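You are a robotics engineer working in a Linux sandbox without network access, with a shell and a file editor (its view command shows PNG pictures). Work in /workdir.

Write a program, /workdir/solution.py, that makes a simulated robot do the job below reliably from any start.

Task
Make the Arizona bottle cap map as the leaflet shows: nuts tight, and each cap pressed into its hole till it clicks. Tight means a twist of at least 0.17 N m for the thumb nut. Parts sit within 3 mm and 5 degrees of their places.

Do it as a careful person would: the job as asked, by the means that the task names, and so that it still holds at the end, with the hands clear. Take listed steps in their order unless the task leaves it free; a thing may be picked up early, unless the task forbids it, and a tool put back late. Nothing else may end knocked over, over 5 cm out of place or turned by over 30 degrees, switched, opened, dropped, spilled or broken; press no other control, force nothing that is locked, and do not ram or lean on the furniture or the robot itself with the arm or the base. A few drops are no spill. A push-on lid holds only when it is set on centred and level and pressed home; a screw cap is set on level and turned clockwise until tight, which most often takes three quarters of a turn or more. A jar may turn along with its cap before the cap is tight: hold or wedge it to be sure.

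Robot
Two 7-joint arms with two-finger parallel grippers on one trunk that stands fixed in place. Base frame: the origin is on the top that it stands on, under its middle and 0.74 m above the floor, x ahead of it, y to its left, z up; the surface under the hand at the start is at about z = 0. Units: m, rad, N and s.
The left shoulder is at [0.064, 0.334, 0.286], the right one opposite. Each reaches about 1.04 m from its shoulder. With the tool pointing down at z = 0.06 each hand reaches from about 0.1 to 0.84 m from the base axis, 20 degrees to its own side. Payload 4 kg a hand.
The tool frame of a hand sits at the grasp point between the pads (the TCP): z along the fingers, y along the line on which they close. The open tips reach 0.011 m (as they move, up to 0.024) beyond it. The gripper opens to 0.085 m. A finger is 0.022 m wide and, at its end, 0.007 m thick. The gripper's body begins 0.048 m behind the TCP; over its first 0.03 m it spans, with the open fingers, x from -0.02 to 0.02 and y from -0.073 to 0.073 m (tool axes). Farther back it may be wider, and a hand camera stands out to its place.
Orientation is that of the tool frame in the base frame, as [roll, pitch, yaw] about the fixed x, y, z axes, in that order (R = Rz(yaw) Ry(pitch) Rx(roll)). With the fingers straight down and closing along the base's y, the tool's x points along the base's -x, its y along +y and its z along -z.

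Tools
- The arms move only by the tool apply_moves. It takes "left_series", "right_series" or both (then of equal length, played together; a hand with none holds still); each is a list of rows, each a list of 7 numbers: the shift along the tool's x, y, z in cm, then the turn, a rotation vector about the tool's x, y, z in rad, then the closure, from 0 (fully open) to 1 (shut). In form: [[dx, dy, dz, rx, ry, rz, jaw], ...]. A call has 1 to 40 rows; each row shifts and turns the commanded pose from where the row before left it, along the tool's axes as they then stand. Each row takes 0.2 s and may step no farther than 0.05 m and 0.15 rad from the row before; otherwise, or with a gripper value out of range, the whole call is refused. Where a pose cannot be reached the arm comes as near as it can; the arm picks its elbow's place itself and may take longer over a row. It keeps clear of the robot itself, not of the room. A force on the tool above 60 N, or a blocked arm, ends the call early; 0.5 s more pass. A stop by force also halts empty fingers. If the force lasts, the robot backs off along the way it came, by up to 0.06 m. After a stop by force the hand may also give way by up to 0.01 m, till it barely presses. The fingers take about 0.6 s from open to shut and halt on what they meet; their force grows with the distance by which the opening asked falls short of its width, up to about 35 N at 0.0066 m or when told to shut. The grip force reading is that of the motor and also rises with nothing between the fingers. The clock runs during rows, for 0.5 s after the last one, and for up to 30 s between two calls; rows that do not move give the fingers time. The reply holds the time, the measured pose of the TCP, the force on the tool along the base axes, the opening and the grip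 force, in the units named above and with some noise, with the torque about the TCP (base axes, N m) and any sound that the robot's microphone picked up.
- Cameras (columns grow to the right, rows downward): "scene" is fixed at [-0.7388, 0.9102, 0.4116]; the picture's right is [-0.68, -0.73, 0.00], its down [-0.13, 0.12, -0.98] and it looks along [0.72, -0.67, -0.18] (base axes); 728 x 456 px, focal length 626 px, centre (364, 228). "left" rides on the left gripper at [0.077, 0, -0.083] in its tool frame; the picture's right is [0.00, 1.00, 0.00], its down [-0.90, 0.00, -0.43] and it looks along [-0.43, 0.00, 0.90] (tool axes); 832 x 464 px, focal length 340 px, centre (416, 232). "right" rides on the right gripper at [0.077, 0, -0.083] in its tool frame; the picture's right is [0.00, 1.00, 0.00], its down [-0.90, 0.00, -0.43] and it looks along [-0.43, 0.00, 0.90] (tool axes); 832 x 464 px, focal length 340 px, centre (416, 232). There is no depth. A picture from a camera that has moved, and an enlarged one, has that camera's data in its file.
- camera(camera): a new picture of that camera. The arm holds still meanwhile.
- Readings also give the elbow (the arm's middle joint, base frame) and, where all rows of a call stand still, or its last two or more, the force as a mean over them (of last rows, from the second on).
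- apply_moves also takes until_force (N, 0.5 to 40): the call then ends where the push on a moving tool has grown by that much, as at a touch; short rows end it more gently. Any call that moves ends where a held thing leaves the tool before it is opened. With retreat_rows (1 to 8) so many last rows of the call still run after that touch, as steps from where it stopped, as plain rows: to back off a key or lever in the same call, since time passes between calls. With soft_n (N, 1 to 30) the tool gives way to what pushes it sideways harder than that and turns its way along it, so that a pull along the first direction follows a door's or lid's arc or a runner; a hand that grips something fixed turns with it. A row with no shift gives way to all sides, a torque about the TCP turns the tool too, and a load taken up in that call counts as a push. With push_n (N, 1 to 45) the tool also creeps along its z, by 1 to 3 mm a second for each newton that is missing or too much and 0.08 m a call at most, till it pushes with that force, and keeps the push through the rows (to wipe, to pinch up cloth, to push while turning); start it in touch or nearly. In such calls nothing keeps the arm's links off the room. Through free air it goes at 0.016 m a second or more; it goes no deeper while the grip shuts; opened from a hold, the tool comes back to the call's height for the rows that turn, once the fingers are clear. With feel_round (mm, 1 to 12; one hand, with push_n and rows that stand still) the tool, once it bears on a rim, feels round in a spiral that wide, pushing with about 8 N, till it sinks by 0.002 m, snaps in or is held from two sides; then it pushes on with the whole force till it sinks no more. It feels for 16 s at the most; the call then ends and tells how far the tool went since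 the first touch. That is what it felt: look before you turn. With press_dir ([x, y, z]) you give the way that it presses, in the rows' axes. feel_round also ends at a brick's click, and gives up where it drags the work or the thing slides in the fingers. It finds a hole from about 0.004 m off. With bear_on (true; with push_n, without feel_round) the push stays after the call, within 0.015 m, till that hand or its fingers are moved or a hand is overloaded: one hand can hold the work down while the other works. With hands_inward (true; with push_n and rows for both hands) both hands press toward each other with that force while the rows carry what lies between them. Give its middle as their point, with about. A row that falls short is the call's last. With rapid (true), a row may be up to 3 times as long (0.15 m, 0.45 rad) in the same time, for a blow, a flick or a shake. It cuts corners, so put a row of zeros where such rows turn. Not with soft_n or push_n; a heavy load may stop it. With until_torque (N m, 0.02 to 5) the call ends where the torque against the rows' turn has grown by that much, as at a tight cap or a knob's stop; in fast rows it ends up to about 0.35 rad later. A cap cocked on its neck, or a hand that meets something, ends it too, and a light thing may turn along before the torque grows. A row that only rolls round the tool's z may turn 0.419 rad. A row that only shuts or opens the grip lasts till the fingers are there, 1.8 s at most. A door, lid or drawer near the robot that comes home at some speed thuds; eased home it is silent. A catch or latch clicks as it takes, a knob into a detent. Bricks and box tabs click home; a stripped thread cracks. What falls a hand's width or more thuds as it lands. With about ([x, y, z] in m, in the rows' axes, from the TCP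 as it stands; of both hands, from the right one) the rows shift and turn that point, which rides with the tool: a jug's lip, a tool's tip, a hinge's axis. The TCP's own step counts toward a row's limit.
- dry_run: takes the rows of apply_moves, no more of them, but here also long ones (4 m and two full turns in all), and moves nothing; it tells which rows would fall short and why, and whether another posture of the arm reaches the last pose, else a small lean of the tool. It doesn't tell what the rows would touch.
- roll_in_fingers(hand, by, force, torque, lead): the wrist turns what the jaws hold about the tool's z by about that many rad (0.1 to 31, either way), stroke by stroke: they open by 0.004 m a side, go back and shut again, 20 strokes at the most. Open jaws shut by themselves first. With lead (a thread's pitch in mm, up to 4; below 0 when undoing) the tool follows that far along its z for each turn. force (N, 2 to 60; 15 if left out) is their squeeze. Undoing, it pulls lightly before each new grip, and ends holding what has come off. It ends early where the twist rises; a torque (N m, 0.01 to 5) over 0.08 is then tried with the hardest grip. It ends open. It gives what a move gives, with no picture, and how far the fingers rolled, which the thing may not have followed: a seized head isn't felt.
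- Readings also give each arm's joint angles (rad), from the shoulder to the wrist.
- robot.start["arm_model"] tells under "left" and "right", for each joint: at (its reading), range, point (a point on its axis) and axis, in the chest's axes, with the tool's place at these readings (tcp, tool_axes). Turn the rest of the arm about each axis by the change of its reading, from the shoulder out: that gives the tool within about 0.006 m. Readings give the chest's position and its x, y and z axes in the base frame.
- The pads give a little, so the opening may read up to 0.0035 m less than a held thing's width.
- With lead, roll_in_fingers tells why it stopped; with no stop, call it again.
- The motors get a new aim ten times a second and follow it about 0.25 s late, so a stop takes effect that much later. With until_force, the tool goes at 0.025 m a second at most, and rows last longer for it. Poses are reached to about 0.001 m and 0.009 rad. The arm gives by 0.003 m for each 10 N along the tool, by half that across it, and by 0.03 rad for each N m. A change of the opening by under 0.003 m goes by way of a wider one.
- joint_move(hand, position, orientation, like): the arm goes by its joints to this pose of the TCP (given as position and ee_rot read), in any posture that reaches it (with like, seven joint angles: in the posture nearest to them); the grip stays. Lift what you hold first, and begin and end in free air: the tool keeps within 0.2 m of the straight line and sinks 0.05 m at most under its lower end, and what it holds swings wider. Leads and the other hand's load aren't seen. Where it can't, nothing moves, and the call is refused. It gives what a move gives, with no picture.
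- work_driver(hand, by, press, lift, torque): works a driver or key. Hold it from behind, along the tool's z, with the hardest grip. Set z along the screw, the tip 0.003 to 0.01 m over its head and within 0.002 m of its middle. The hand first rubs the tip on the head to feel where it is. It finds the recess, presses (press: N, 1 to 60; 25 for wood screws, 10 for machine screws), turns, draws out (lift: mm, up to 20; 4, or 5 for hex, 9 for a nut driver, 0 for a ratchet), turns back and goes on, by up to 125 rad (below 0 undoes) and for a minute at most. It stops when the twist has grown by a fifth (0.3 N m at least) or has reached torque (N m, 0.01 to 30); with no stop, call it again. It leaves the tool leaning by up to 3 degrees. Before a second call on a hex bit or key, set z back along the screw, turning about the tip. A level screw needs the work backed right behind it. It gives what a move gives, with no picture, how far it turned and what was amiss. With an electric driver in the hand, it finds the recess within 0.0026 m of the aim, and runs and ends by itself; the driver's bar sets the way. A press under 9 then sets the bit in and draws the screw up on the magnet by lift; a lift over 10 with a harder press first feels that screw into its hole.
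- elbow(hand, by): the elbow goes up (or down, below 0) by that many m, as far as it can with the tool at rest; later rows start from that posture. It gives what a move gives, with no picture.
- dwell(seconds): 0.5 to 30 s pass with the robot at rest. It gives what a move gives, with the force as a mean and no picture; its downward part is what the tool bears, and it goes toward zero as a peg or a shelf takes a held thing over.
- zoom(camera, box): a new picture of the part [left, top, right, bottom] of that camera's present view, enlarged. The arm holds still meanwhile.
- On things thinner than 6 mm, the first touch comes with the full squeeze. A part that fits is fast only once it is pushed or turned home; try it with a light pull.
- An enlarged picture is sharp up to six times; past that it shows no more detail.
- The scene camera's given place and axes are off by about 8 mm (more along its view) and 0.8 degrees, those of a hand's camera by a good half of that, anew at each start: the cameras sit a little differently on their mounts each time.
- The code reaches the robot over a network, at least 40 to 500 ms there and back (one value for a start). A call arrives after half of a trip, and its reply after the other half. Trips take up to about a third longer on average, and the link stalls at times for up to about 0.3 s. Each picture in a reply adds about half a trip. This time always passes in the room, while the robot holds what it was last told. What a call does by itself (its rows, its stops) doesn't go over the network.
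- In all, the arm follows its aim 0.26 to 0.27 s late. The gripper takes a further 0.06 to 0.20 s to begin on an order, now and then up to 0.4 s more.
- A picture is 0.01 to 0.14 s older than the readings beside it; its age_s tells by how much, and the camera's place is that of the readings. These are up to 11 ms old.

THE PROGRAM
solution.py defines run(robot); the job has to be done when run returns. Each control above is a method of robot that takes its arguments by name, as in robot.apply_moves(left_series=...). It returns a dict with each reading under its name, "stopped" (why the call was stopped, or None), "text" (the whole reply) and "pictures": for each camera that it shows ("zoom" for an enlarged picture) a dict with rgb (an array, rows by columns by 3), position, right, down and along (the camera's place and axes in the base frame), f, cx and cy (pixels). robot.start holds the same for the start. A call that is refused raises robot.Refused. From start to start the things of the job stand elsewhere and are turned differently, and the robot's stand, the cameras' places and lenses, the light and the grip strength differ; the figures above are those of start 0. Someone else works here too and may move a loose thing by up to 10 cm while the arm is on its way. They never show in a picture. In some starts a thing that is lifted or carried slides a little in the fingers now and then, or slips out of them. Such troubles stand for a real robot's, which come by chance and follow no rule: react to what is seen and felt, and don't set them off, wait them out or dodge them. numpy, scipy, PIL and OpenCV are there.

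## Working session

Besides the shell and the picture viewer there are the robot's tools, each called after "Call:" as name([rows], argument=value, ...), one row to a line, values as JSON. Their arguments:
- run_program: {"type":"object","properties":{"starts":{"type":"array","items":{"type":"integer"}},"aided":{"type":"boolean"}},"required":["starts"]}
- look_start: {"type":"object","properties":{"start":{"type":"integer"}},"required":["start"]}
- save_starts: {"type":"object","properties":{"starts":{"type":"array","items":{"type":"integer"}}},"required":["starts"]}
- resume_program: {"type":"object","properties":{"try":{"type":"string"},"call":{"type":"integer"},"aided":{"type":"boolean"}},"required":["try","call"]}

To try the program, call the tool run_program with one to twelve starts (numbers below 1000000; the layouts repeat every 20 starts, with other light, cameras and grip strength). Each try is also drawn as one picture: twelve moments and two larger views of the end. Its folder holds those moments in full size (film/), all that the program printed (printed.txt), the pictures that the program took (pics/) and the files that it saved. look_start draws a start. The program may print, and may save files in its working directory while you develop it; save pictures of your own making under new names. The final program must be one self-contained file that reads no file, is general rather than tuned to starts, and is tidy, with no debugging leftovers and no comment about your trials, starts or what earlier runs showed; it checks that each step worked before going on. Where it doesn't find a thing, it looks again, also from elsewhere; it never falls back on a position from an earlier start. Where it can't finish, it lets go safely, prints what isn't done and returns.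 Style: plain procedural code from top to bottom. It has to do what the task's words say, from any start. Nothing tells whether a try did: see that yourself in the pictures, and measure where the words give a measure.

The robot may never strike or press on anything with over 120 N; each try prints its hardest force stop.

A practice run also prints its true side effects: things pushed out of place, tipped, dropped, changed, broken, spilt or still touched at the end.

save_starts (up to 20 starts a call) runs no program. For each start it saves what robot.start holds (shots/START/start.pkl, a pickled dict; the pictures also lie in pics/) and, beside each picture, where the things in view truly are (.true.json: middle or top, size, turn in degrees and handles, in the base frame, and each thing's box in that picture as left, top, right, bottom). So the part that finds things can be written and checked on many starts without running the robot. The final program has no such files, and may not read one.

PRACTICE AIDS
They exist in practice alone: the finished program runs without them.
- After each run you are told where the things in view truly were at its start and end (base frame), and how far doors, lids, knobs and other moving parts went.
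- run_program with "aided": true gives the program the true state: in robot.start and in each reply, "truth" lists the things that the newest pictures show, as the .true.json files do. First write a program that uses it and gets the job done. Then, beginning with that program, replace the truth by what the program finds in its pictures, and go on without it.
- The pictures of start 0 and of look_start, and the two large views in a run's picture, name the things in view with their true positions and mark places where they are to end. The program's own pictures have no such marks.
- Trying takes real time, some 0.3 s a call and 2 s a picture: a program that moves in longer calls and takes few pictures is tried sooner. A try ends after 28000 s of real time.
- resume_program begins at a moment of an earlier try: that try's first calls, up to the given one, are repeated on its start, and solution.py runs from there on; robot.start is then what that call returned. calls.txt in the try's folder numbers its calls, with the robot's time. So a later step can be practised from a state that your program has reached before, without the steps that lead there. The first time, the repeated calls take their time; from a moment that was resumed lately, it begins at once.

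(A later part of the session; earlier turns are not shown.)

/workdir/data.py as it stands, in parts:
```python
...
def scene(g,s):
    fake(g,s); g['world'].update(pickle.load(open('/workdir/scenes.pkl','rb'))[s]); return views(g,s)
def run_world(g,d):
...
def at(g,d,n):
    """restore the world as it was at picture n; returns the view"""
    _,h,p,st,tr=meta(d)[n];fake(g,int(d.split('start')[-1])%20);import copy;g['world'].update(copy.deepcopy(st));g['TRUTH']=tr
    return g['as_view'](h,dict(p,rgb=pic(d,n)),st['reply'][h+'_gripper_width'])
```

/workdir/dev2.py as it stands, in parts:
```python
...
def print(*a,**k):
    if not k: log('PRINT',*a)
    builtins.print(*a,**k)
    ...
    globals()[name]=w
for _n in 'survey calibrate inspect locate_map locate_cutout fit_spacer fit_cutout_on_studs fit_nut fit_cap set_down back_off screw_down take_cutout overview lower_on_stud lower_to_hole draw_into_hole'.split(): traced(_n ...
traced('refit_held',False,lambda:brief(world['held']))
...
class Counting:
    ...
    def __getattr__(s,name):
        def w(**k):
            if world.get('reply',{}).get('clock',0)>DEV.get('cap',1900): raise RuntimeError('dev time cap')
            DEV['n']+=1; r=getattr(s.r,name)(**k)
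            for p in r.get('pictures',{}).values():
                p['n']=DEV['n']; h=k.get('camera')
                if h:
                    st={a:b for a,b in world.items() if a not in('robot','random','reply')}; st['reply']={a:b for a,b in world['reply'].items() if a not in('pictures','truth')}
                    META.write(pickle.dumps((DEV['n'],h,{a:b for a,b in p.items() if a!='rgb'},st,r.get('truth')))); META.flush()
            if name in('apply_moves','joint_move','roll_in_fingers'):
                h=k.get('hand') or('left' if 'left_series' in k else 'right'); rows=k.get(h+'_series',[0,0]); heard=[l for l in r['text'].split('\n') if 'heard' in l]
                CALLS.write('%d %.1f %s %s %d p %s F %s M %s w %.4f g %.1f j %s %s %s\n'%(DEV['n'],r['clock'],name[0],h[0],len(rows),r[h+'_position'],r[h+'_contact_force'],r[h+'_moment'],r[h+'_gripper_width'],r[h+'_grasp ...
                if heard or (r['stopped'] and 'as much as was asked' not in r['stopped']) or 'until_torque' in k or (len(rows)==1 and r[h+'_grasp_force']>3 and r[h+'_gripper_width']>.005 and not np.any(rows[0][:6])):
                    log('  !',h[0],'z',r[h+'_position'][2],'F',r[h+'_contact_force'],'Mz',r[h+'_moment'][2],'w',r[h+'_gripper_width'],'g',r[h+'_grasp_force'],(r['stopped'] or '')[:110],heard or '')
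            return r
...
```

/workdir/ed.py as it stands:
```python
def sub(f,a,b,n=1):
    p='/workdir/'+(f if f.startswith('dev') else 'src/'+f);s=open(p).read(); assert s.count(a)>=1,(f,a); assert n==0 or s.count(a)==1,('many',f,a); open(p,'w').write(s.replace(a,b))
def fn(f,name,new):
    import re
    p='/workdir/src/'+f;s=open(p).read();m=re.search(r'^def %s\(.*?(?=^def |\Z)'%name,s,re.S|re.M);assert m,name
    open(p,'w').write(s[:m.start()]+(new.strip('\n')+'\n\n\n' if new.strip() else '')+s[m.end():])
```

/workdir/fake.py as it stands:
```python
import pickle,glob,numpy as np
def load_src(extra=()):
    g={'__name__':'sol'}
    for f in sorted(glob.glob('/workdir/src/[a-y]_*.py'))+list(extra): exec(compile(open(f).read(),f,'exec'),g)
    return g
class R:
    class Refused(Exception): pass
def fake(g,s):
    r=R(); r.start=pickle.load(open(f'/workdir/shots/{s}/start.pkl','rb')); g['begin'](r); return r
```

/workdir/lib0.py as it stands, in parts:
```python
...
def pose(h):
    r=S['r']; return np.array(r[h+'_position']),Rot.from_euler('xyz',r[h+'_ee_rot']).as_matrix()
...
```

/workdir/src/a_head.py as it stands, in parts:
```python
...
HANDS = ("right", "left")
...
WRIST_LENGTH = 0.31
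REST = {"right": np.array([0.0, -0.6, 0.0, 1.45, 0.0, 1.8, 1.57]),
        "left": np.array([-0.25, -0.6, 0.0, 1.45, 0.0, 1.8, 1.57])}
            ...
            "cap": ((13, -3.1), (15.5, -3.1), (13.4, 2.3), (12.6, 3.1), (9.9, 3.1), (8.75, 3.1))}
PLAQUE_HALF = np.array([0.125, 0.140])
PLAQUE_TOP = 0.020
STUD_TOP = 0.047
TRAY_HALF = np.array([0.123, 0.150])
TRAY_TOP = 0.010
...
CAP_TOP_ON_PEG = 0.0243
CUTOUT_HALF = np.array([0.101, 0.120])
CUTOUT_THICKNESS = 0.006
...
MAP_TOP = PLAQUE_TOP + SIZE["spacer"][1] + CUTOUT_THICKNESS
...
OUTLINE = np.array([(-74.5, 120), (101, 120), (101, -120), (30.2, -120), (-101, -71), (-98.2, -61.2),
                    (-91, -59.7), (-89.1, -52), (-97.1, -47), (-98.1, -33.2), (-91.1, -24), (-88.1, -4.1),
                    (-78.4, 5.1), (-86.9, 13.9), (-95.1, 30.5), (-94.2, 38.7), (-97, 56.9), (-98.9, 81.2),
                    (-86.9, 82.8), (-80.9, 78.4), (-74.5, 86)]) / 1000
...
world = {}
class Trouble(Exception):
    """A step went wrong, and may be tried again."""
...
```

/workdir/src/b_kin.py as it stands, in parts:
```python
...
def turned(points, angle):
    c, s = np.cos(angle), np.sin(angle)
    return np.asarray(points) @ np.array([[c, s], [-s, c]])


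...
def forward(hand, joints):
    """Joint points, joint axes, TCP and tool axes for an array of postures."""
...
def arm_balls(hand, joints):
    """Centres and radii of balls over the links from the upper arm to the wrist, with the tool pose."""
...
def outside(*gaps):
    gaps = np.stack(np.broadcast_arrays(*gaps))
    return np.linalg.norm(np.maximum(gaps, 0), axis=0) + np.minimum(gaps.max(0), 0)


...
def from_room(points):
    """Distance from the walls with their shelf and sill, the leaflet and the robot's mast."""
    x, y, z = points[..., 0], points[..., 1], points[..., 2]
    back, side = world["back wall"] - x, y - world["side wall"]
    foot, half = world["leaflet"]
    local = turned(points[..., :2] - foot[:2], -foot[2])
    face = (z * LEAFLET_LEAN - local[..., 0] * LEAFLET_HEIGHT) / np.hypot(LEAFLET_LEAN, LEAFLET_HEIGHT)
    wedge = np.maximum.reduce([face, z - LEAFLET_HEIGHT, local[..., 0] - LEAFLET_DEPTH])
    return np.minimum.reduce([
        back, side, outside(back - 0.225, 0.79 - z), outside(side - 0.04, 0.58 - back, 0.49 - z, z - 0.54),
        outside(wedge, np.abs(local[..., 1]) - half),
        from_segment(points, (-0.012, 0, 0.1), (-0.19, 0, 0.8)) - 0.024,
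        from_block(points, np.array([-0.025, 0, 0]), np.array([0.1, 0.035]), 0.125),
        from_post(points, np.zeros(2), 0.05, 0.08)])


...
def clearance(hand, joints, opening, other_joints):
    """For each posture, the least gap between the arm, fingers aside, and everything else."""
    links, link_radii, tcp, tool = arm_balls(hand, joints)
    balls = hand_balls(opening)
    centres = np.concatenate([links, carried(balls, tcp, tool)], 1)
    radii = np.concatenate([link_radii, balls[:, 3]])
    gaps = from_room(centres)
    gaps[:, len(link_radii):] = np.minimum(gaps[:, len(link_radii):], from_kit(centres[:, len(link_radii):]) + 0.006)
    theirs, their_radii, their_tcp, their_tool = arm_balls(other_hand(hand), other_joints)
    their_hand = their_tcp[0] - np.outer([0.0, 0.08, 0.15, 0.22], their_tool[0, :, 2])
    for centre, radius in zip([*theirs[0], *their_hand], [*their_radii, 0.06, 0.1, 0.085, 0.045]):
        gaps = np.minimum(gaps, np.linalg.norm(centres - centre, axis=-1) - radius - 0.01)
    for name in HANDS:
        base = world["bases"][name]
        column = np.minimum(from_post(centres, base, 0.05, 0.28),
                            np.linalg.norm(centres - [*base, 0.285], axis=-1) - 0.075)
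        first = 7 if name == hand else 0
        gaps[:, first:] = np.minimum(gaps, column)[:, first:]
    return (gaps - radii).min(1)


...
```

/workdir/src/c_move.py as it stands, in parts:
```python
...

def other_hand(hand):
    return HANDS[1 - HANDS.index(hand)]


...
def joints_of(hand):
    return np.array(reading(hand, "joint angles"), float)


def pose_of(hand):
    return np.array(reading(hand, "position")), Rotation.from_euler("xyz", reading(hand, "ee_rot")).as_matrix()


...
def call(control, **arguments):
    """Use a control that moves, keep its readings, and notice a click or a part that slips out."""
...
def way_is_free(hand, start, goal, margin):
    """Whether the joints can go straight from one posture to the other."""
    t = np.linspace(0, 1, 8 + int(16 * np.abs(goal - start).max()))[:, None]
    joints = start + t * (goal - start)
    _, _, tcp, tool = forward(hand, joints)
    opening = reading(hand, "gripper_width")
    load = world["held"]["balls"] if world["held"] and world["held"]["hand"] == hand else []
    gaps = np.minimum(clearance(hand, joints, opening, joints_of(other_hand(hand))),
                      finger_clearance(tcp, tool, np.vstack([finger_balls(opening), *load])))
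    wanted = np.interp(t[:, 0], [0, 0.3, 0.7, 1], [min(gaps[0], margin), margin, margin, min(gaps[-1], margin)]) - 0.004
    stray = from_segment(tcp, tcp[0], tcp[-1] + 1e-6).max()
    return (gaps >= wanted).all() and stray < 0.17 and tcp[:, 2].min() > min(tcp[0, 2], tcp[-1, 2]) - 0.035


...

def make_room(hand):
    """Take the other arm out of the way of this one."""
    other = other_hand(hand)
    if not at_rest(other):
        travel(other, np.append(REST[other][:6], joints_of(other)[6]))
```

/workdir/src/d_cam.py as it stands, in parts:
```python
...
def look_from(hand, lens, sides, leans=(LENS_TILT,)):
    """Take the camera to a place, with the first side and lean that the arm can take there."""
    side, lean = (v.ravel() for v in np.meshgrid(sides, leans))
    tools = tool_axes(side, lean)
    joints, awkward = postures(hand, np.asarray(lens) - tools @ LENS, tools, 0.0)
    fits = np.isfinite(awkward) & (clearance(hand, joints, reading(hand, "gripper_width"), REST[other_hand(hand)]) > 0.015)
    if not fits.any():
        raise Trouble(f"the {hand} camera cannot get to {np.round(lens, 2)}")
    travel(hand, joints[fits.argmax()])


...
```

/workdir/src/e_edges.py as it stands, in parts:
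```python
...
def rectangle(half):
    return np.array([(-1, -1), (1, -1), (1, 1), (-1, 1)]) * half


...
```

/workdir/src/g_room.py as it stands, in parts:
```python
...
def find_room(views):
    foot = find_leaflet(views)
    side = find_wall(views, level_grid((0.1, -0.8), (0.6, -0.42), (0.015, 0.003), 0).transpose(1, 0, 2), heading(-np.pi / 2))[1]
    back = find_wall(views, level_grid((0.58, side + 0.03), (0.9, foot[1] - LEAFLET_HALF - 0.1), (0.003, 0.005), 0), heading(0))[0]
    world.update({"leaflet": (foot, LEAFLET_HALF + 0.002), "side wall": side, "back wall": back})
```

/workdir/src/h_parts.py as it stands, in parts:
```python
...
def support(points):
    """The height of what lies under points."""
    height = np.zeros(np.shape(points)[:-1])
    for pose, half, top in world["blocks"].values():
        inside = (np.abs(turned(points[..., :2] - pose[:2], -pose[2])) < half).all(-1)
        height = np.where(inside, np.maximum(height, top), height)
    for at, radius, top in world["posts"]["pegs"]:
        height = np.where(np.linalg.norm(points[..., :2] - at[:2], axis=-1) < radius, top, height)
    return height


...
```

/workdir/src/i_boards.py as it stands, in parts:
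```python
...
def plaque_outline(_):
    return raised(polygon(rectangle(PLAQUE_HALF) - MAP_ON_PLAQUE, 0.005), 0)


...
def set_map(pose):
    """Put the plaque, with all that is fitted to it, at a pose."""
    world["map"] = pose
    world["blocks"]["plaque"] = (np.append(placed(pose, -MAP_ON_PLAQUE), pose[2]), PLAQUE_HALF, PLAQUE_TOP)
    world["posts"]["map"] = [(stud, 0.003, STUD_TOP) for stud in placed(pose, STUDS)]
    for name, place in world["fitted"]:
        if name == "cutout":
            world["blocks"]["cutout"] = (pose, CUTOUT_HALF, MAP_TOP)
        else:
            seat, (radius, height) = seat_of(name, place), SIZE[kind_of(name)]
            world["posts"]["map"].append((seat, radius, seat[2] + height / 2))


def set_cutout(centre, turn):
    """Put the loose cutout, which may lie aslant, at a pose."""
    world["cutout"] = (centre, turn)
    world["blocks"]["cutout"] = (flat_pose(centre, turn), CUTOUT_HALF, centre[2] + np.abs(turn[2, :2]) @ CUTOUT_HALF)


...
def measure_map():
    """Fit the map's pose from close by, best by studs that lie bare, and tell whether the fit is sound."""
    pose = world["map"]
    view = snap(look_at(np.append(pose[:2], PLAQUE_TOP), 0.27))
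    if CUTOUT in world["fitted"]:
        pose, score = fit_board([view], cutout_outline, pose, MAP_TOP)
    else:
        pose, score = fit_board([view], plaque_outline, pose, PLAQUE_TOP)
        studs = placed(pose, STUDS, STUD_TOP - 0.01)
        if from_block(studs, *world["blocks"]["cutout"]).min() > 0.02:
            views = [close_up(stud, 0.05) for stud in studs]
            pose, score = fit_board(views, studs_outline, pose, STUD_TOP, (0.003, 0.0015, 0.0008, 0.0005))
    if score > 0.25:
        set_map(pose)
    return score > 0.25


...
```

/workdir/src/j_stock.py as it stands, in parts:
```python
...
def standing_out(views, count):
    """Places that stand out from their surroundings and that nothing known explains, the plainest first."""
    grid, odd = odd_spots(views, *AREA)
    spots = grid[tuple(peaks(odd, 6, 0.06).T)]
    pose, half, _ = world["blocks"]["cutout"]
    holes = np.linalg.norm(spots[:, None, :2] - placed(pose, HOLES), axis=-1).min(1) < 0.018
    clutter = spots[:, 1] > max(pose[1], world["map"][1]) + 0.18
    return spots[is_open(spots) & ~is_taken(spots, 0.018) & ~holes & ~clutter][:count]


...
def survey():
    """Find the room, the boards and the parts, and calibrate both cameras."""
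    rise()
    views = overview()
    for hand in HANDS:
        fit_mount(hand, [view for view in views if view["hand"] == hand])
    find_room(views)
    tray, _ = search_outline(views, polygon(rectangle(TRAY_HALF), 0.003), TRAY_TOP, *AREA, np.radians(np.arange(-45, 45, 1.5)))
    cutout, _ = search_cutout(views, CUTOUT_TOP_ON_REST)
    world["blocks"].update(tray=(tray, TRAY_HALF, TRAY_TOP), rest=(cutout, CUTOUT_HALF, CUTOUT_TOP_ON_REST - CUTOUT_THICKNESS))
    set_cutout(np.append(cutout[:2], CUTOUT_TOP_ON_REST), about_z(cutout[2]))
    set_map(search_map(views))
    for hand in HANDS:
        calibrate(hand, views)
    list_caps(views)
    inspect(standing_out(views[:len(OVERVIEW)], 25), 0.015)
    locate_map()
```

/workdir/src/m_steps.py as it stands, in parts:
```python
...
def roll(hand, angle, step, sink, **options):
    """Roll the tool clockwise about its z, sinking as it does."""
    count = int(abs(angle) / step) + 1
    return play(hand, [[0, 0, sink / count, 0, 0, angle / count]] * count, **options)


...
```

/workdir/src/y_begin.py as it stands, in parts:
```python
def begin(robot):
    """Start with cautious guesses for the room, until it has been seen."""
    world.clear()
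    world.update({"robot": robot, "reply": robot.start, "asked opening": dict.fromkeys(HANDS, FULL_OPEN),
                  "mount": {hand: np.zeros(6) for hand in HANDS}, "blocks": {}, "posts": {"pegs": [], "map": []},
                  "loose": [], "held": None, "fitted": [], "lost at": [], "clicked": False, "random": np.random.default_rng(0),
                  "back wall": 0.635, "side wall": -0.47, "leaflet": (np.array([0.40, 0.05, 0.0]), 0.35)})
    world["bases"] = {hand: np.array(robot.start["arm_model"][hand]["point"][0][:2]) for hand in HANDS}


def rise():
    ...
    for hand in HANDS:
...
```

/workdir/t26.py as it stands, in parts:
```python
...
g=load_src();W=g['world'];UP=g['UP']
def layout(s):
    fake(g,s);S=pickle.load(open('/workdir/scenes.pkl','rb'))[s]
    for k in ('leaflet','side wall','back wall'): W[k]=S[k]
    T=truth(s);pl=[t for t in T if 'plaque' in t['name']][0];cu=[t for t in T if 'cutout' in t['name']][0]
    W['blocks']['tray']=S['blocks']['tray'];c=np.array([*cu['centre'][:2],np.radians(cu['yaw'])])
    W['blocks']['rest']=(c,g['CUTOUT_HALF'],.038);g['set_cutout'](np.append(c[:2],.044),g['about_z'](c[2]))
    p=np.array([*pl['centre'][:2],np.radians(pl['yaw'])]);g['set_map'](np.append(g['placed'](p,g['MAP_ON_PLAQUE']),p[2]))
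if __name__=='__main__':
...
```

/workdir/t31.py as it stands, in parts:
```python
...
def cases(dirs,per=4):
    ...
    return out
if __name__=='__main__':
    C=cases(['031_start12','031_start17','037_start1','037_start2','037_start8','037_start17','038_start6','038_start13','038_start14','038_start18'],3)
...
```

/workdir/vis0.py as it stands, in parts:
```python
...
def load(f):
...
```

View /workdir/v/a.png

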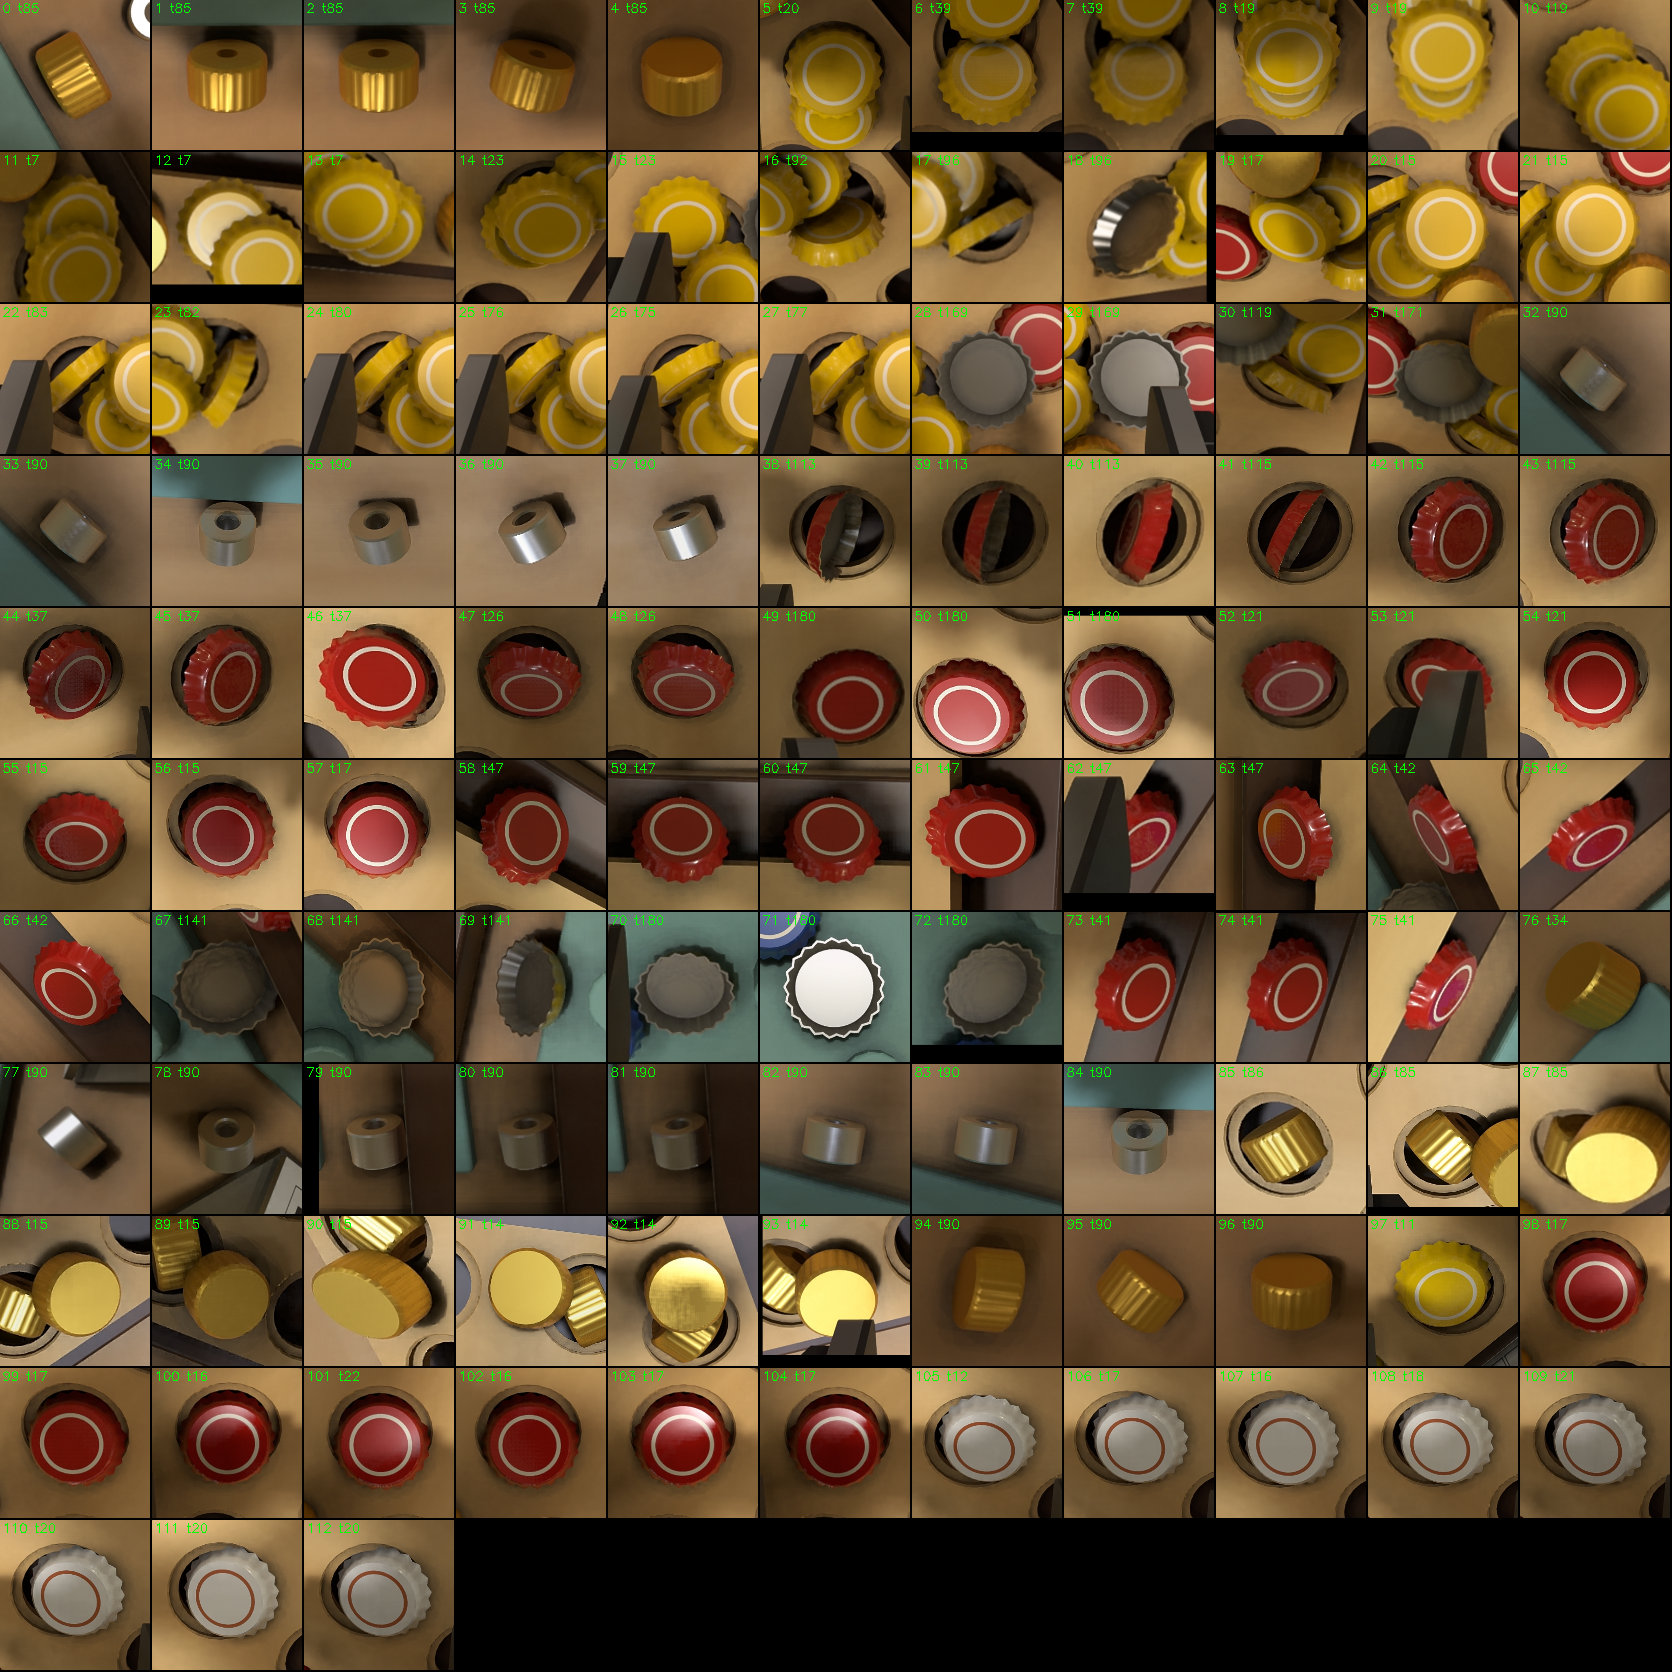

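```bash
cd /workdir && cp -r src old/src_038
PYTHONPATH=. python3 - <<'E'
from ed import *
# room
sub('b_kin.py','''        back, side, outside(back - 0.225, 0.79 - z), outside(side - 0.04, 0.58 - back, 0.49 - z, z - 0.54),
''','''        back, side, outside(back - 0.225, 0.79 - z), outside(side - 0.075, x - world["sill end"], 0.48 - z, z - 0.6),
        outside(side - 0.025, x - world["sill end"], 0.48 - z),
''')
sub('b_kin.py','with their shelf and sill,','with their shelf and window,')
sub('g_room.py','"side wall": side, "back wall": back})','"side wall": side, "back wall": back, "sill end": back - 0.58})')
sub('y_begin.py','"back wall": 0.635, "side wall": -0.47, ','"back wall": 0.635, "side wall": -0.47, "sill end": 0.17,\n                  ')
sub('a_head.py','REST = {"right": np.array([0.0, -0.6,','REST = {"right": np.array([-0.12, -0.6,')
# outlines for blocks
fn('b_kin.py','from_block','''
def from_outline(points, corners):
    """Distance of flat points from a polygon, below zero inside it."""
    gaps, inside = np.inf, False
    for (x, y), (dx, dy) in zip(corners, np.roll(corners, -1, 0) - corners):
        u, v = points[..., 0] - x, points[..., 1] - y
        t = np.clip((u * dx + v * dy) / (dx * dx + dy * dy), 0, 1)
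        gaps = np.minimum(gaps, (u - t * dx) ** 2 + (v - t * dy) ** 2)
        inside = inside ^ (((v > 0) != (v > dy)) & ((u * dy < v * dx) == (dy > 0)))
    return np.where(inside, -1, 1) * np.sqrt(gaps)


def from_block(points, pose, corners, top):
    return outside(from_outline(turned(points[..., :2] - pose[:2], -pose[2]), corners), points[..., 2] - top)
''')
sub('b_kin.py','''        from_block(points, np.array([-0.025, 0, 0]), np.array([0.1, 0.035]), 0.125),''','''        outside(np.abs(x + 0.025) - 0.1, np.abs(y) - 0.035, z - 0.125),''')
sub('a_head.py','PLAQUE_HALF = np.array([0.125, 0.140])','SQUARE = np.array([(-1, -1), (1, -1), (1, 1), (-1, 1)])\nPLAQUE_CORNERS = SQUARE * [0.125, 0.140]')
sub('a_head.py','TRAY_HALF = np.array([0.123, 0.150])','TRAY_CORNERS = SQUARE * [0.123, 0.150]')
sub('a_head.py','CUTOUT_HALF = np.array([0.101, 0.120])','CUTOUT_BOUNDS = SQUARE * [0.101, 0.120]')
fn('e_edges.py','rectangle','')
for f in ('i_boards.py','j_stock.py'):
    for a,b in (('rectangle(PLAQUE_HALF)','PLAQUE_CORNERS'),('rectangle(TRAY_HALF)','TRAY_CORNERS'),('PLAQUE_HALF','PLAQUE_CORNERS'),('TRAY_HALF','TRAY_CORNERS')):
        p='src/'+f;s=open(p).read();open(p,'w').write(s.replace(a,b))
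sub('i_boards.py','(pose, CUTOUT_HALF, MAP_TOP)','(pose, OUTLINE, MAP_TOP)')
sub('i_boards.py','CUTOUT_HALF, centre[2] + np.abs(turn[2, :2]) @ CUTOUT_HALF)','OUTLINE, centre[2] + (OUTLINE @ turn[2, :2]).max())')
sub('j_stock.py','rest=(cutout, CUTOUT_HALF,','rest=(cutout, CUTOUT_BOUNDS,')
sub('j_stock.py','pose, half, _ = world["blocks"]["cutout"]','pose, _, _ = world["blocks"]["cutout"]')
sub('h_parts.py','''    for pose, half, top in world["blocks"].values():
        inside = (np.abs(turned(points[..., :2] - pose[:2], -pose[2])) < half).all(-1)
''','''    for pose, corners, top in world["blocks"].values():
        inside = from_outline(turned(points[..., :2] - pose[:2], -pose[2]), corners) < 0
''')
E
grep -n "HALF" src/*.py
cat >> data.py <<'E'
def upgrade(g):
    W=g['world'];W.setdefault('sill end',W['back wall']-.58)
    if W['back wall']!=.635: W['sill end']=W['back wall']-.58
    for k,(p,h,t) in list(W['blocks'].items()):
        if np.ndim(h)==1: W['blocks'][k]=(p,g['OUTLINE'] if k=='cutout' else g['SQUARE']*h,t)
_at,_scene=at,scene
def at(g,d,n):
    v=_at(g,d,n);upgrade(g);return v
def scene(g,s):
    v=_scene(g,s);upgrade(g);return v
E
sed -i "s/g\['CUTOUT_HALF'\]/g['CUTOUT_BOUNDS']/; s/^    p=np.array(\[\*pl/    upgrade(g);p=np.array([*pl/" t26.py; cat t29.py; python3 t26.py
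```

```text
src/a_head.py:61:LEAFLET_HALF = 0.213
src/g_room.py:26:    score = sum(step_score(views, feet + sign * LEAFLET_HALF * left + slope, -sign * 0.004 * left, paper) for sign in (-1, 1))
src/g_room.py:41:    back = find_wall(views, level_grid((0.58, side + 0.03), (0.9, foot[1] - LEAFLET_HALF - 0.1), (0.003, 0.005), 0), heading(0))[0]
src/g_room.py:42:    world.update({"leaflet": (foot, LEAFLET_HALF + 0.002), "side wall": side, "back wall": back, "sill end": back - 0.58})
from t26 import *
import time
for s in range(20):
    layout(s);bad=[];t=time.time();vias=0
    W['reply']=dict(W['reply']);worst=0
    for name,place in sorted(g['STEPS'],key=lambda st:(['spacer','cutout','nut'].index(st[0]) if st[0] in('spacer','cutout','nut') else 3+(st[0]=='blue'),g['seat_of'](*st)[1])):
        if name!='cutout':
            kind=g['kind_of'](name);seat=g['seat_of'](name,place)
            c={h:g['put_costs'](h,kind,seat,g['LEANS'][:1])[0] for h in g['HANDS']}
            try:
                p=g['plan_above'](kind,seat);worst=max(worst,p['cost'])
                if kind=='nut':
                    st=g['plan_roll'](p)[1]
                    if st<2.5: bad.append(('stroke',place,round(st,1)))
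            except g['Trouble']: bad.append((name,place,'ABOVE'))
            if min(c.values())>1.2: bad.append((name,place,round(min(c.values()),1)))
        W['fitted'].append((name,place));g['set_map'](W['map'])
    print(s,round(worst,2),bad,end='; ')
0 [ 0.28  0.05 -1.54] [ 0.26  0.32 -1.48] leaflet [ 0.43  0.05 -0.02] right 1.01 put 0.09
1 [ 0.32  0.11 -1.43] [ 0.31  0.38 -1.66] leaflet [0.48 0.1  0.02] left 1.44 put 0.22
2 [ 0.38  0.05 -1.61] [ 0.37  0.32 -1.48] leaflet [0.53 0.05 0.  ] left 1.07 put 0.18
3 [ 0.34  0.12 -1.69] [ 0.33  0.43 -1.36] leaflet [0.54 0.12 0.  ] left 1.18 put 0.19
4 [ 0.22  0.1  -1.57] [ 0.28  0.39 -1.1 ] leaflet [0.48 0.1  0.02] left 1.83 put 0.15
5 [ 0.33  0.11 -1.59] [ 0.33  0.38 -1.48] leaflet [0.49 0.07 0.02] left 1.29 put 0.20
6 [ 0.33  0.02 -1.68] [ 0.38  0.29 -1.71] leaflet [0.53 0.   0.02] right 1.01 put 0.09
7 [ 0.32  0.06 -1.5 ] [ 0.33  0.32 -1.5 ] leaflet [0.48 0.05 0.  ] right 1.08 put 0.10
8 [ 0.34  0.1  -1.57] [ 0.3   0.38 -2.04] leaflet [0.48 0.1  0.  ] left 1.40 put 0.04
9 [ 0.29  0.05 -1.57] [ 0.25  0.3  -1.48] leaflet [0.44 0.04 0.  ] right 1.01 put 0.09
10 [ 0.33  0.13 -1.48] [ 0.28  0.42 -1.57] leaflet [0.47 0.1  0.  ] left 1.54 put 0.23
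11 [0.25 0.12 1.62] [ 0.38  0.38 -1.55] leaflet [0.53 0.1  0.  ] left 1.14 put 0.31
12 [ 0.32  0.   -1.68] [ 0.29  0.31 -1.76] leaflet [0.48 0.02 0.02] right 1.00 put 0.10
13 [ 0.34  0.1  -1.57] [ 0.32  0.36 -1.64] leaflet [0.48 0.1  0.  ] right 1.30 put 0.09
14 [ 0.36  0.06 -1.47] [ 0.35  0.34 -1.55] leaflet [0.53 0.05 0.  ] left 1.19 put 0.19
15 [ 0.37  0.02 -1.62] [ 0.38  0.27 -1.59] leaflet [ 0.53 -0.    0.  ] right 1.02 put 0.10
16 [ 0.39  0.15 -1.57] [ 0.36  0.42 -1.48] leaflet [0.53 0.15 0.  ] left 1.01 put 0.17
17 [0.34 0.07 1.71] [ 0.38  0.33 -1.57] leaflet [0.53 0.05 0.  ] left 0.91 put 0.07
18 [0.35 0.11 1.69] [ 0.38  0.38 -1.69] leaflet [0.53 0.09 0.02] left 0.87 put 0.05
19 [ 0.32  0.13 -1.5 ] [ 0.33  0.38 -1.57] leaflet [0.48 0.1  0.  ] left 1.27 put 0.24
```

```bash
cd /workdir && PYTHONPATH=. python3 - <<'E'
from ed import *
fn('c_move.py','swing','''
def move_joints(hand, posture):
    """Go straight to a posture by the joints, and tell why the arm did not get there, if it did not."""
    _, _, tcp, tool = forward(hand, posture)
    reply = call("joint_move", hand=hand, position=tcp[0].tolist(), like=posture.tolist(),
                 orientation=Rotation.from_matrix(tool[0]).as_euler("xyz").tolist())
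    return reply["stopped"] or ("it fell short" if np.linalg.norm(pose_of(hand)[0] - tcp[0]) > 0.02 else "")


def swing(hand, posture, splits=3):
    """Go to a posture; where the robot refuses, by way of the one halfway. A blocked arm goes back, and shuns that spot."""
    start = joints_of(hand)
    try:
        why = move_joints(hand, posture)
    except Refusal:
        if not splits:
            raise
        swing(hand, (start + posture) / 2, splits - 1)
        return swing(hand, posture, splits - 1)
    if "left the tool" in why:
        why = move_joints(hand, posture)
    if why:
        world["blocked"][hand].append(joints_of(hand))
        move_joints(hand, start)
        raise Trouble(f"the {hand} arm was stopped on its way: {why}")
''')
sub('b_kin.py','''    return (gaps - radii).min(1)
''','''    gaps = (gaps - radii).min(1)
    for posture in world["blocked"][hand]:
        theirs, _, their_tcp, _ = arm_balls(hand, posture)
        apart = np.maximum(np.linalg.norm(links - theirs, axis=-1).max(1), np.linalg.norm(tcp - their_tcp, axis=-1))
        gaps = np.minimum(gaps, 0.3 * apart - 0.01)
    return gaps
''')
sub('y_begin.py','"loose": [], ','"blocked": {hand: [] for hand in HANDS}, "loose": [], ')
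E
cat > sim.py <<'E'
# kinematic stand-in for the robot
from data import *
from scipy.spatial.transform import Rotation as Rot
class Sim:
    class Refused(Exception): pass
    def __init__(s,g,start): s.g=g;s.start=start;s.r=dict(start,stopped=None,text='');s.path=[]
    def put(s,h,j):
        _,_,p,T=s.g['forward'](h,j);s.r=dict(s.r);s.r[h+'_joint angles']=j;s.r[h+'_position']=p[0];s.r[h+'_ee_rot']=Rot.from_matrix(T[0]).as_euler('xyz')
        s.path.append((h,j,np.array(s.r[s.g['other_hand'](h)+'_joint angles'])))
    def joint_move(s,hand,like,**k):
        a=np.array(s.r[hand+'_joint angles'])
        for t in np.linspace(0,1,15): s.put(hand,a+t*(np.array(like)-a))
        return s.r
    def apply_moves(s,**k):
        h='left' if 'left_series' in k else 'right';j=np.array(s.r[h+'_joint angles'],float);_,_,p,T=s.g['forward'](h,j);p=p[0];T=T[0]
        for row in k[h+'_series']:
            p=p+T@np.array(row[:3])/100;T=T@Rot.from_rotvec(row[3:6]).as_matrix()
            for _ in range(4):
                P,A,at_,now=s.g['forward'](h,j);e=np.hstack([p-at_[0],.25*Rot.from_matrix(T@now[0].T).as_rotvec()])
                J=np.hstack([np.cross(A[0],at_[0]-P[0]),.25*A[0]]).T;j=j+J.T@np.linalg.solve(J@J.T+1e-5*np.eye(6),e)
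            s.put(h,j);s.r[h+'_gripper_width']=.085*(1-row[6])
        return s.r
if __name__=='__main__':
    g=load_src();W=g['world'];g['snap']=lambda *a:None;S=pickle.load(open('scenes.pkl','rb'))
    for s in range(20):
        r=Sim(g,pickle.load(open(f'shots/{s}/start.pkl','rb')));g['begin'](r)
        try: g['rise']();g['overview']();g['make_room']('left');msg=''
        except g['Trouble'] as t: msg=t
        for k in ('leaflet','side wall','back wall'): W[k]=S[s][k]
        W['sill end']=W['back wall']-.58
        c=[g['clearance'](h,j,.085,o)[0] for h,j,o in r.path];i=np.argmin(c)
        print(s,msg,len(c),'%.3f'%c[i],r.path[i][0],r.path[i][1].round(2),i)
E
python3 sim.py; python3 t29.py
```

```text
0 no free way for the right arm 9 0.029 right [ 0.17  0.32  0.74  1.51 -0.22  1.4  -2.56] 0
1 the right camera cannot get to [ 0.44 -0.23  0.42] 81 0.033 right [-1.03 -0.65 -0.53  1.5  -0.3   1.79 -2.22] 14
2 no free way for the right arm 11 0.007 right [ 0.18  0.39  0.82  1.41 -0.29  1.46 -2.5 ] 0
3 no free way for the right arm 11 0.082 left [ 0.43  0.54 -0.32  1.04  0.16  1.58  2.44] 7
4 no free way for the right arm 7 0.072 right [ 0.81  0.26  1.23  1.63 -0.25  1.42 -2.69] 0
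5 the right camera cannot get to [ 0.44 -0.24  0.43] 108 0.002 right [-0.95  0.23 -1.4   1.66  0.23  1.45  2.67] 0
6 the right camera cannot get to [ 0.43 -0.25  0.42] 99 0.051 right [-0.22  0.04  0.31  1.68 -0.01  1.43 -2.61] 0
7 no free way for the right arm 9 0.028 right [ 0.03  0.06  0.49  1.7  -0.03  1.39 -2.67] 0
8 no free way for the right arm 7 0.066 right [ 0.62  0.33  1.1   1.49 -0.29  1.5  -2.66] 0
9 no free way for the right arm 10 0.033 right [ 0.08  0.14  0.58  1.82 -0.08  1.2  -2.61] 0
10 no free way for the right arm 3 -0.009 right [-0.78  0.28 -1.33  1.61  0.27  1.46  2.57] 0
11 no free way for the right arm 5 0.034 right [ 0.52  0.32  0.99  1.65 -0.27  1.33 -2.62] 0
12 no free way for the right arm 9 0.080 right [ 0.46  0.13  0.71  1.61 -0.09  1.43 -2.89] 3
13 no free way for the right arm 5 0.038 right [ 0.61  0.4   1.21  1.52 -0.37  1.48 -2.53] 0
14 no free way for the right arm 7 0.104 right [ 0.8   0.3   1.22  1.59 -0.29  1.45 -2.7 ] 2
15 no free way for the right arm 9 0.086 right [ 0.35  0.28  0.91  1.53 -0.22  1.44 -2.57] 0
16 no free way for the right arm 9 0.034 right [ 0.75  0.15  0.99  1.62 -0.13  1.44 -2.9 ] 4
17 no free way for the right arm 10 0.073 right [ 0.37  0.39  0.85  1.61 -0.31  1.28 -2.61] 0
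18 no free way for the right arm 7 -0.008 right [-0.68  0.33 -1.28  1.65  0.32  1.4   2.5 ] 0
19 no free way for the right arm 5 0.041 right [ 0.55  0.33  1.04  1.66 -0.3   1.32 -2.59] 0
0 0.26 []; 1 0.36 []; 2 0.21 []; 3 0.21 []; 4 0.46 [('stroke', 2, 1.8)]; 5 0.28 []; 6 0.24 []; 7 0.22 []; 8 0.22 []; 9 0.23 []; 10 0.27 []; 11 0.21 []; 12 0.25 []; 13 0.22 []; 14 0.22 []; 15 0.21 []; 16 0.21 []; 17 0.21 []; 18 0.27 []; 19 0.22 []; 
```

```bash
cd /workdir && python3 - <<'E'
from data import *
g=load_src();W=g['world'];fake(g,16)
for j1 in (0,-.06,-.12,-.2):
  for j2,j4 in ((-.6,1.45),(-.5,1.45),(-.4,1.35),(-.3,1.25),(-.4,1.2),(-.5,1.2),(-.3,1.4)):
    J=np.tile([j1,j2,0,j4,0,2.65-j2-j4,0],(24,1));J[:,6]=np.linspace(-3,3,24)
    c=g['clearance']('right',J,.085,g['REST']['left']);L,r,p,_=g['arm_balls']('right',J[0])
    print(j1,j2,j4,'tcp',p[0].round(2),'min %.3f max %.3f'%(c.min(),c.max()),'links %.3f'%(g['from_room'](L[0])-r).min())
E
```

```text
0 -0.6 1.45 tcp [ 0.2  -0.33  0.57] min -0.005 max -0.004 links -0.004
0 -0.5 1.45 tcp [ 0.26 -0.33  0.57] min -0.002 max -0.002 links -0.002
0 -0.4 1.35 tcp [ 0.3  -0.33  0.58] min -0.002 max -0.002 links -0.002
0 -0.3 1.25 tcp [ 0.34 -0.33  0.6 ] min -0.002 max -0.002 links -0.002
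0 -0.4 1.2 tcp [ 0.27 -0.33  0.62] min -0.002 max -0.002 links -0.002
0 -0.5 1.2 tcp [ 0.21 -0.33  0.62] min -0.002 max -0.002 links -0.002
0 -0.3 1.4 tcp [ 0.36 -0.33  0.56] min -0.002 max -0.002 links -0.002
-0.06 -0.6 1.45 tcp [ 0.2  -0.34  0.57] min -0.011 max 0.009 links 0.009
-0.06 -0.5 1.45 tcp [ 0.26 -0.34  0.57] min 0.003 max 0.007 links 0.007
-0.06 -0.4 1.35 tcp [ 0.3  -0.34  0.58] min 0.005 max 0.005 links 0.005
-0.06 -0.3 1.25 tcp [ 0.34 -0.35  0.6 ] min 0.004 max 0.004 links 0.004
-0.06 -0.4 1.2 tcp [ 0.27 -0.34  0.62] min 0.005 max 0.005 links 0.005
-0.06 -0.5 1.2 tcp [ 0.21 -0.34  0.62] min 0.007 max 0.007 links 0.007
-0.06 -0.3 1.4 tcp [ 0.36 -0.35  0.56] min 0.004 max 0.004 links 0.004
-0.12 -0.6 1.45 tcp [ 0.2  -0.35  0.57] min -0.017 max 0.020 links 0.020
-0.12 -0.5 1.45 tcp [ 0.26 -0.35  0.57] min 0.001 max 0.017 links 0.017
-0.12 -0.4 1.35 tcp [ 0.3  -0.36  0.58] min 0.013 max 0.013 links 0.013
-0.12 -0.3 1.25 tcp [ 0.34 -0.36  0.6 ] min 0.010 max 0.010 links 0.010
-0.12 -0.4 1.2 tcp [ 0.27 -0.35  0.62] min 0.006 max 0.013 links 0.013
-0.12 -0.5 1.2 tcp [ 0.21 -0.35  0.62] min 0.001 max 0.017 links 0.017
-0.12 -0.3 1.4 tcp [ 0.36 -0.36  0.56] min 0.007 max 0.010 links 0.010
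-0.2 -0.6 1.45 tcp [ 0.2  -0.36  0.57] min -0.025 max 0.025 links 0.032
-0.2 -0.5 1.45 tcp [ 0.26 -0.37  0.57] min -0.005 max 0.028 links 0.028
-0.2 -0.4 1.35 tcp [ 0.29 -0.38  0.58] min -0.000 max 0.023 links 0.023
-0.2 -0.3 1.25 tcp [ 0.33 -0.38  0.6 ] min -0.008 max 0.018 links 0.018
-0.2 -0.4 1.2 tcp [ 0.26 -0.37  0.62] min -0.005 max 0.023 links 0.023
-0.2 -0.5 1.2 tcp [ 0.2  -0.36  0.62] min -0.007 max 0.028 links 0.028
-0.2 -0.3 1.4 tcp [ 0.36 -0.39  0.56] min -0.013 max 0.018 links 0.018
```

```bash
cd /workdir && PYTHONPATH=. python3 - <<'E'
from ed import *
sub('b_kin.py','side - 0.075, x','side - 0.069, x')
sub('y_begin.py','"side wall": -0.47, "sill end": 0.17','"side wall": -0.475, "sill end": 0.155')
sub('a_head.py','np.array([-0.12, -0.6, 0.0, 1.45, 0.0, 1.8, 1.57])','np.array([-0.1, -0.48, 0.0, 1.42, 0.0, 1.71, 1.57])')
sub('d_cam.py','REST[other_hand(hand)]) > 0.015)','REST[other_hand(hand)]) > 0.011)')
E
python3 sim.py
```

```text
0  174 0.018 right [ 0.17 -0.    0.02  1.49 -0.11  1.76  2.77] 163
1  156 0.041 right [-2.24 -0.77 -1.28  1.68 -0.74  1.69 -2.18] 0
2  191 0.007 right [ 0.18  0.39  0.82  1.41 -0.29  1.46 -2.5 ] 0
3 no free way for the right arm 11 0.082 left [ 0.43  0.54 -0.32  1.04  0.16  1.58  2.44] 7
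4 no free way for the right arm 7 0.072 right [ 0.81  0.26  1.23  1.63 -0.25  1.42 -2.69] 0
5  153 0.008 right [-0.95  0.23 -1.4   1.66  0.23  1.45  2.67] 0
6  159 0.051 right [-0.22  0.04  0.31  1.68 -0.01  1.43 -2.61] 0
7  144 0.028 right [ 0.03  0.06  0.49  1.7  -0.03  1.39 -2.67] 0
8 no free way for the right arm 7 0.066 right [ 0.62  0.33  1.1   1.49 -0.29  1.5  -2.66] 0
9  175 0.017 right [ 0.17 -0.    0.02  1.49 -0.11  1.76  2.77] 164
10  153 -0.003 right [-0.78  0.28 -1.33  1.61  0.27  1.46  2.57] 0
11 no free way for the right arm 5 0.034 right [ 0.52  0.32  0.99  1.65 -0.27  1.33 -2.62] 0
12  174 0.051 right [ 0.19  0.05  0.02  1.5  -0.12  1.76  2.77] 162
13 no free way for the right arm 5 0.038 right [ 0.61  0.4   1.21  1.52 -0.37  1.48 -2.53] 0
14 no free way for the right arm 7 0.104 right [ 0.8   0.3   1.22  1.59 -0.29  1.45 -2.7 ] 2
15  189 0.078 right [ 0.59  0.19  0.82  1.52 -0.11  1.48 -2.86] 23
16 no free way for the right arm 9 0.040 right [ 0.75  0.15  0.99  1.62 -0.13  1.44 -2.9 ] 4
17  190 0.073 right [ 0.37  0.39  0.85  1.61 -0.31  1.28 -2.61] 0
18  172 -0.002 right [-0.68  0.33 -1.28  1.65  0.32  1.4   2.5 ] 0
19 no free way for the right arm 5 0.041 right [ 0.55  0.33  1.04  1.66 -0.3   1.32 -2.59] 0
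```

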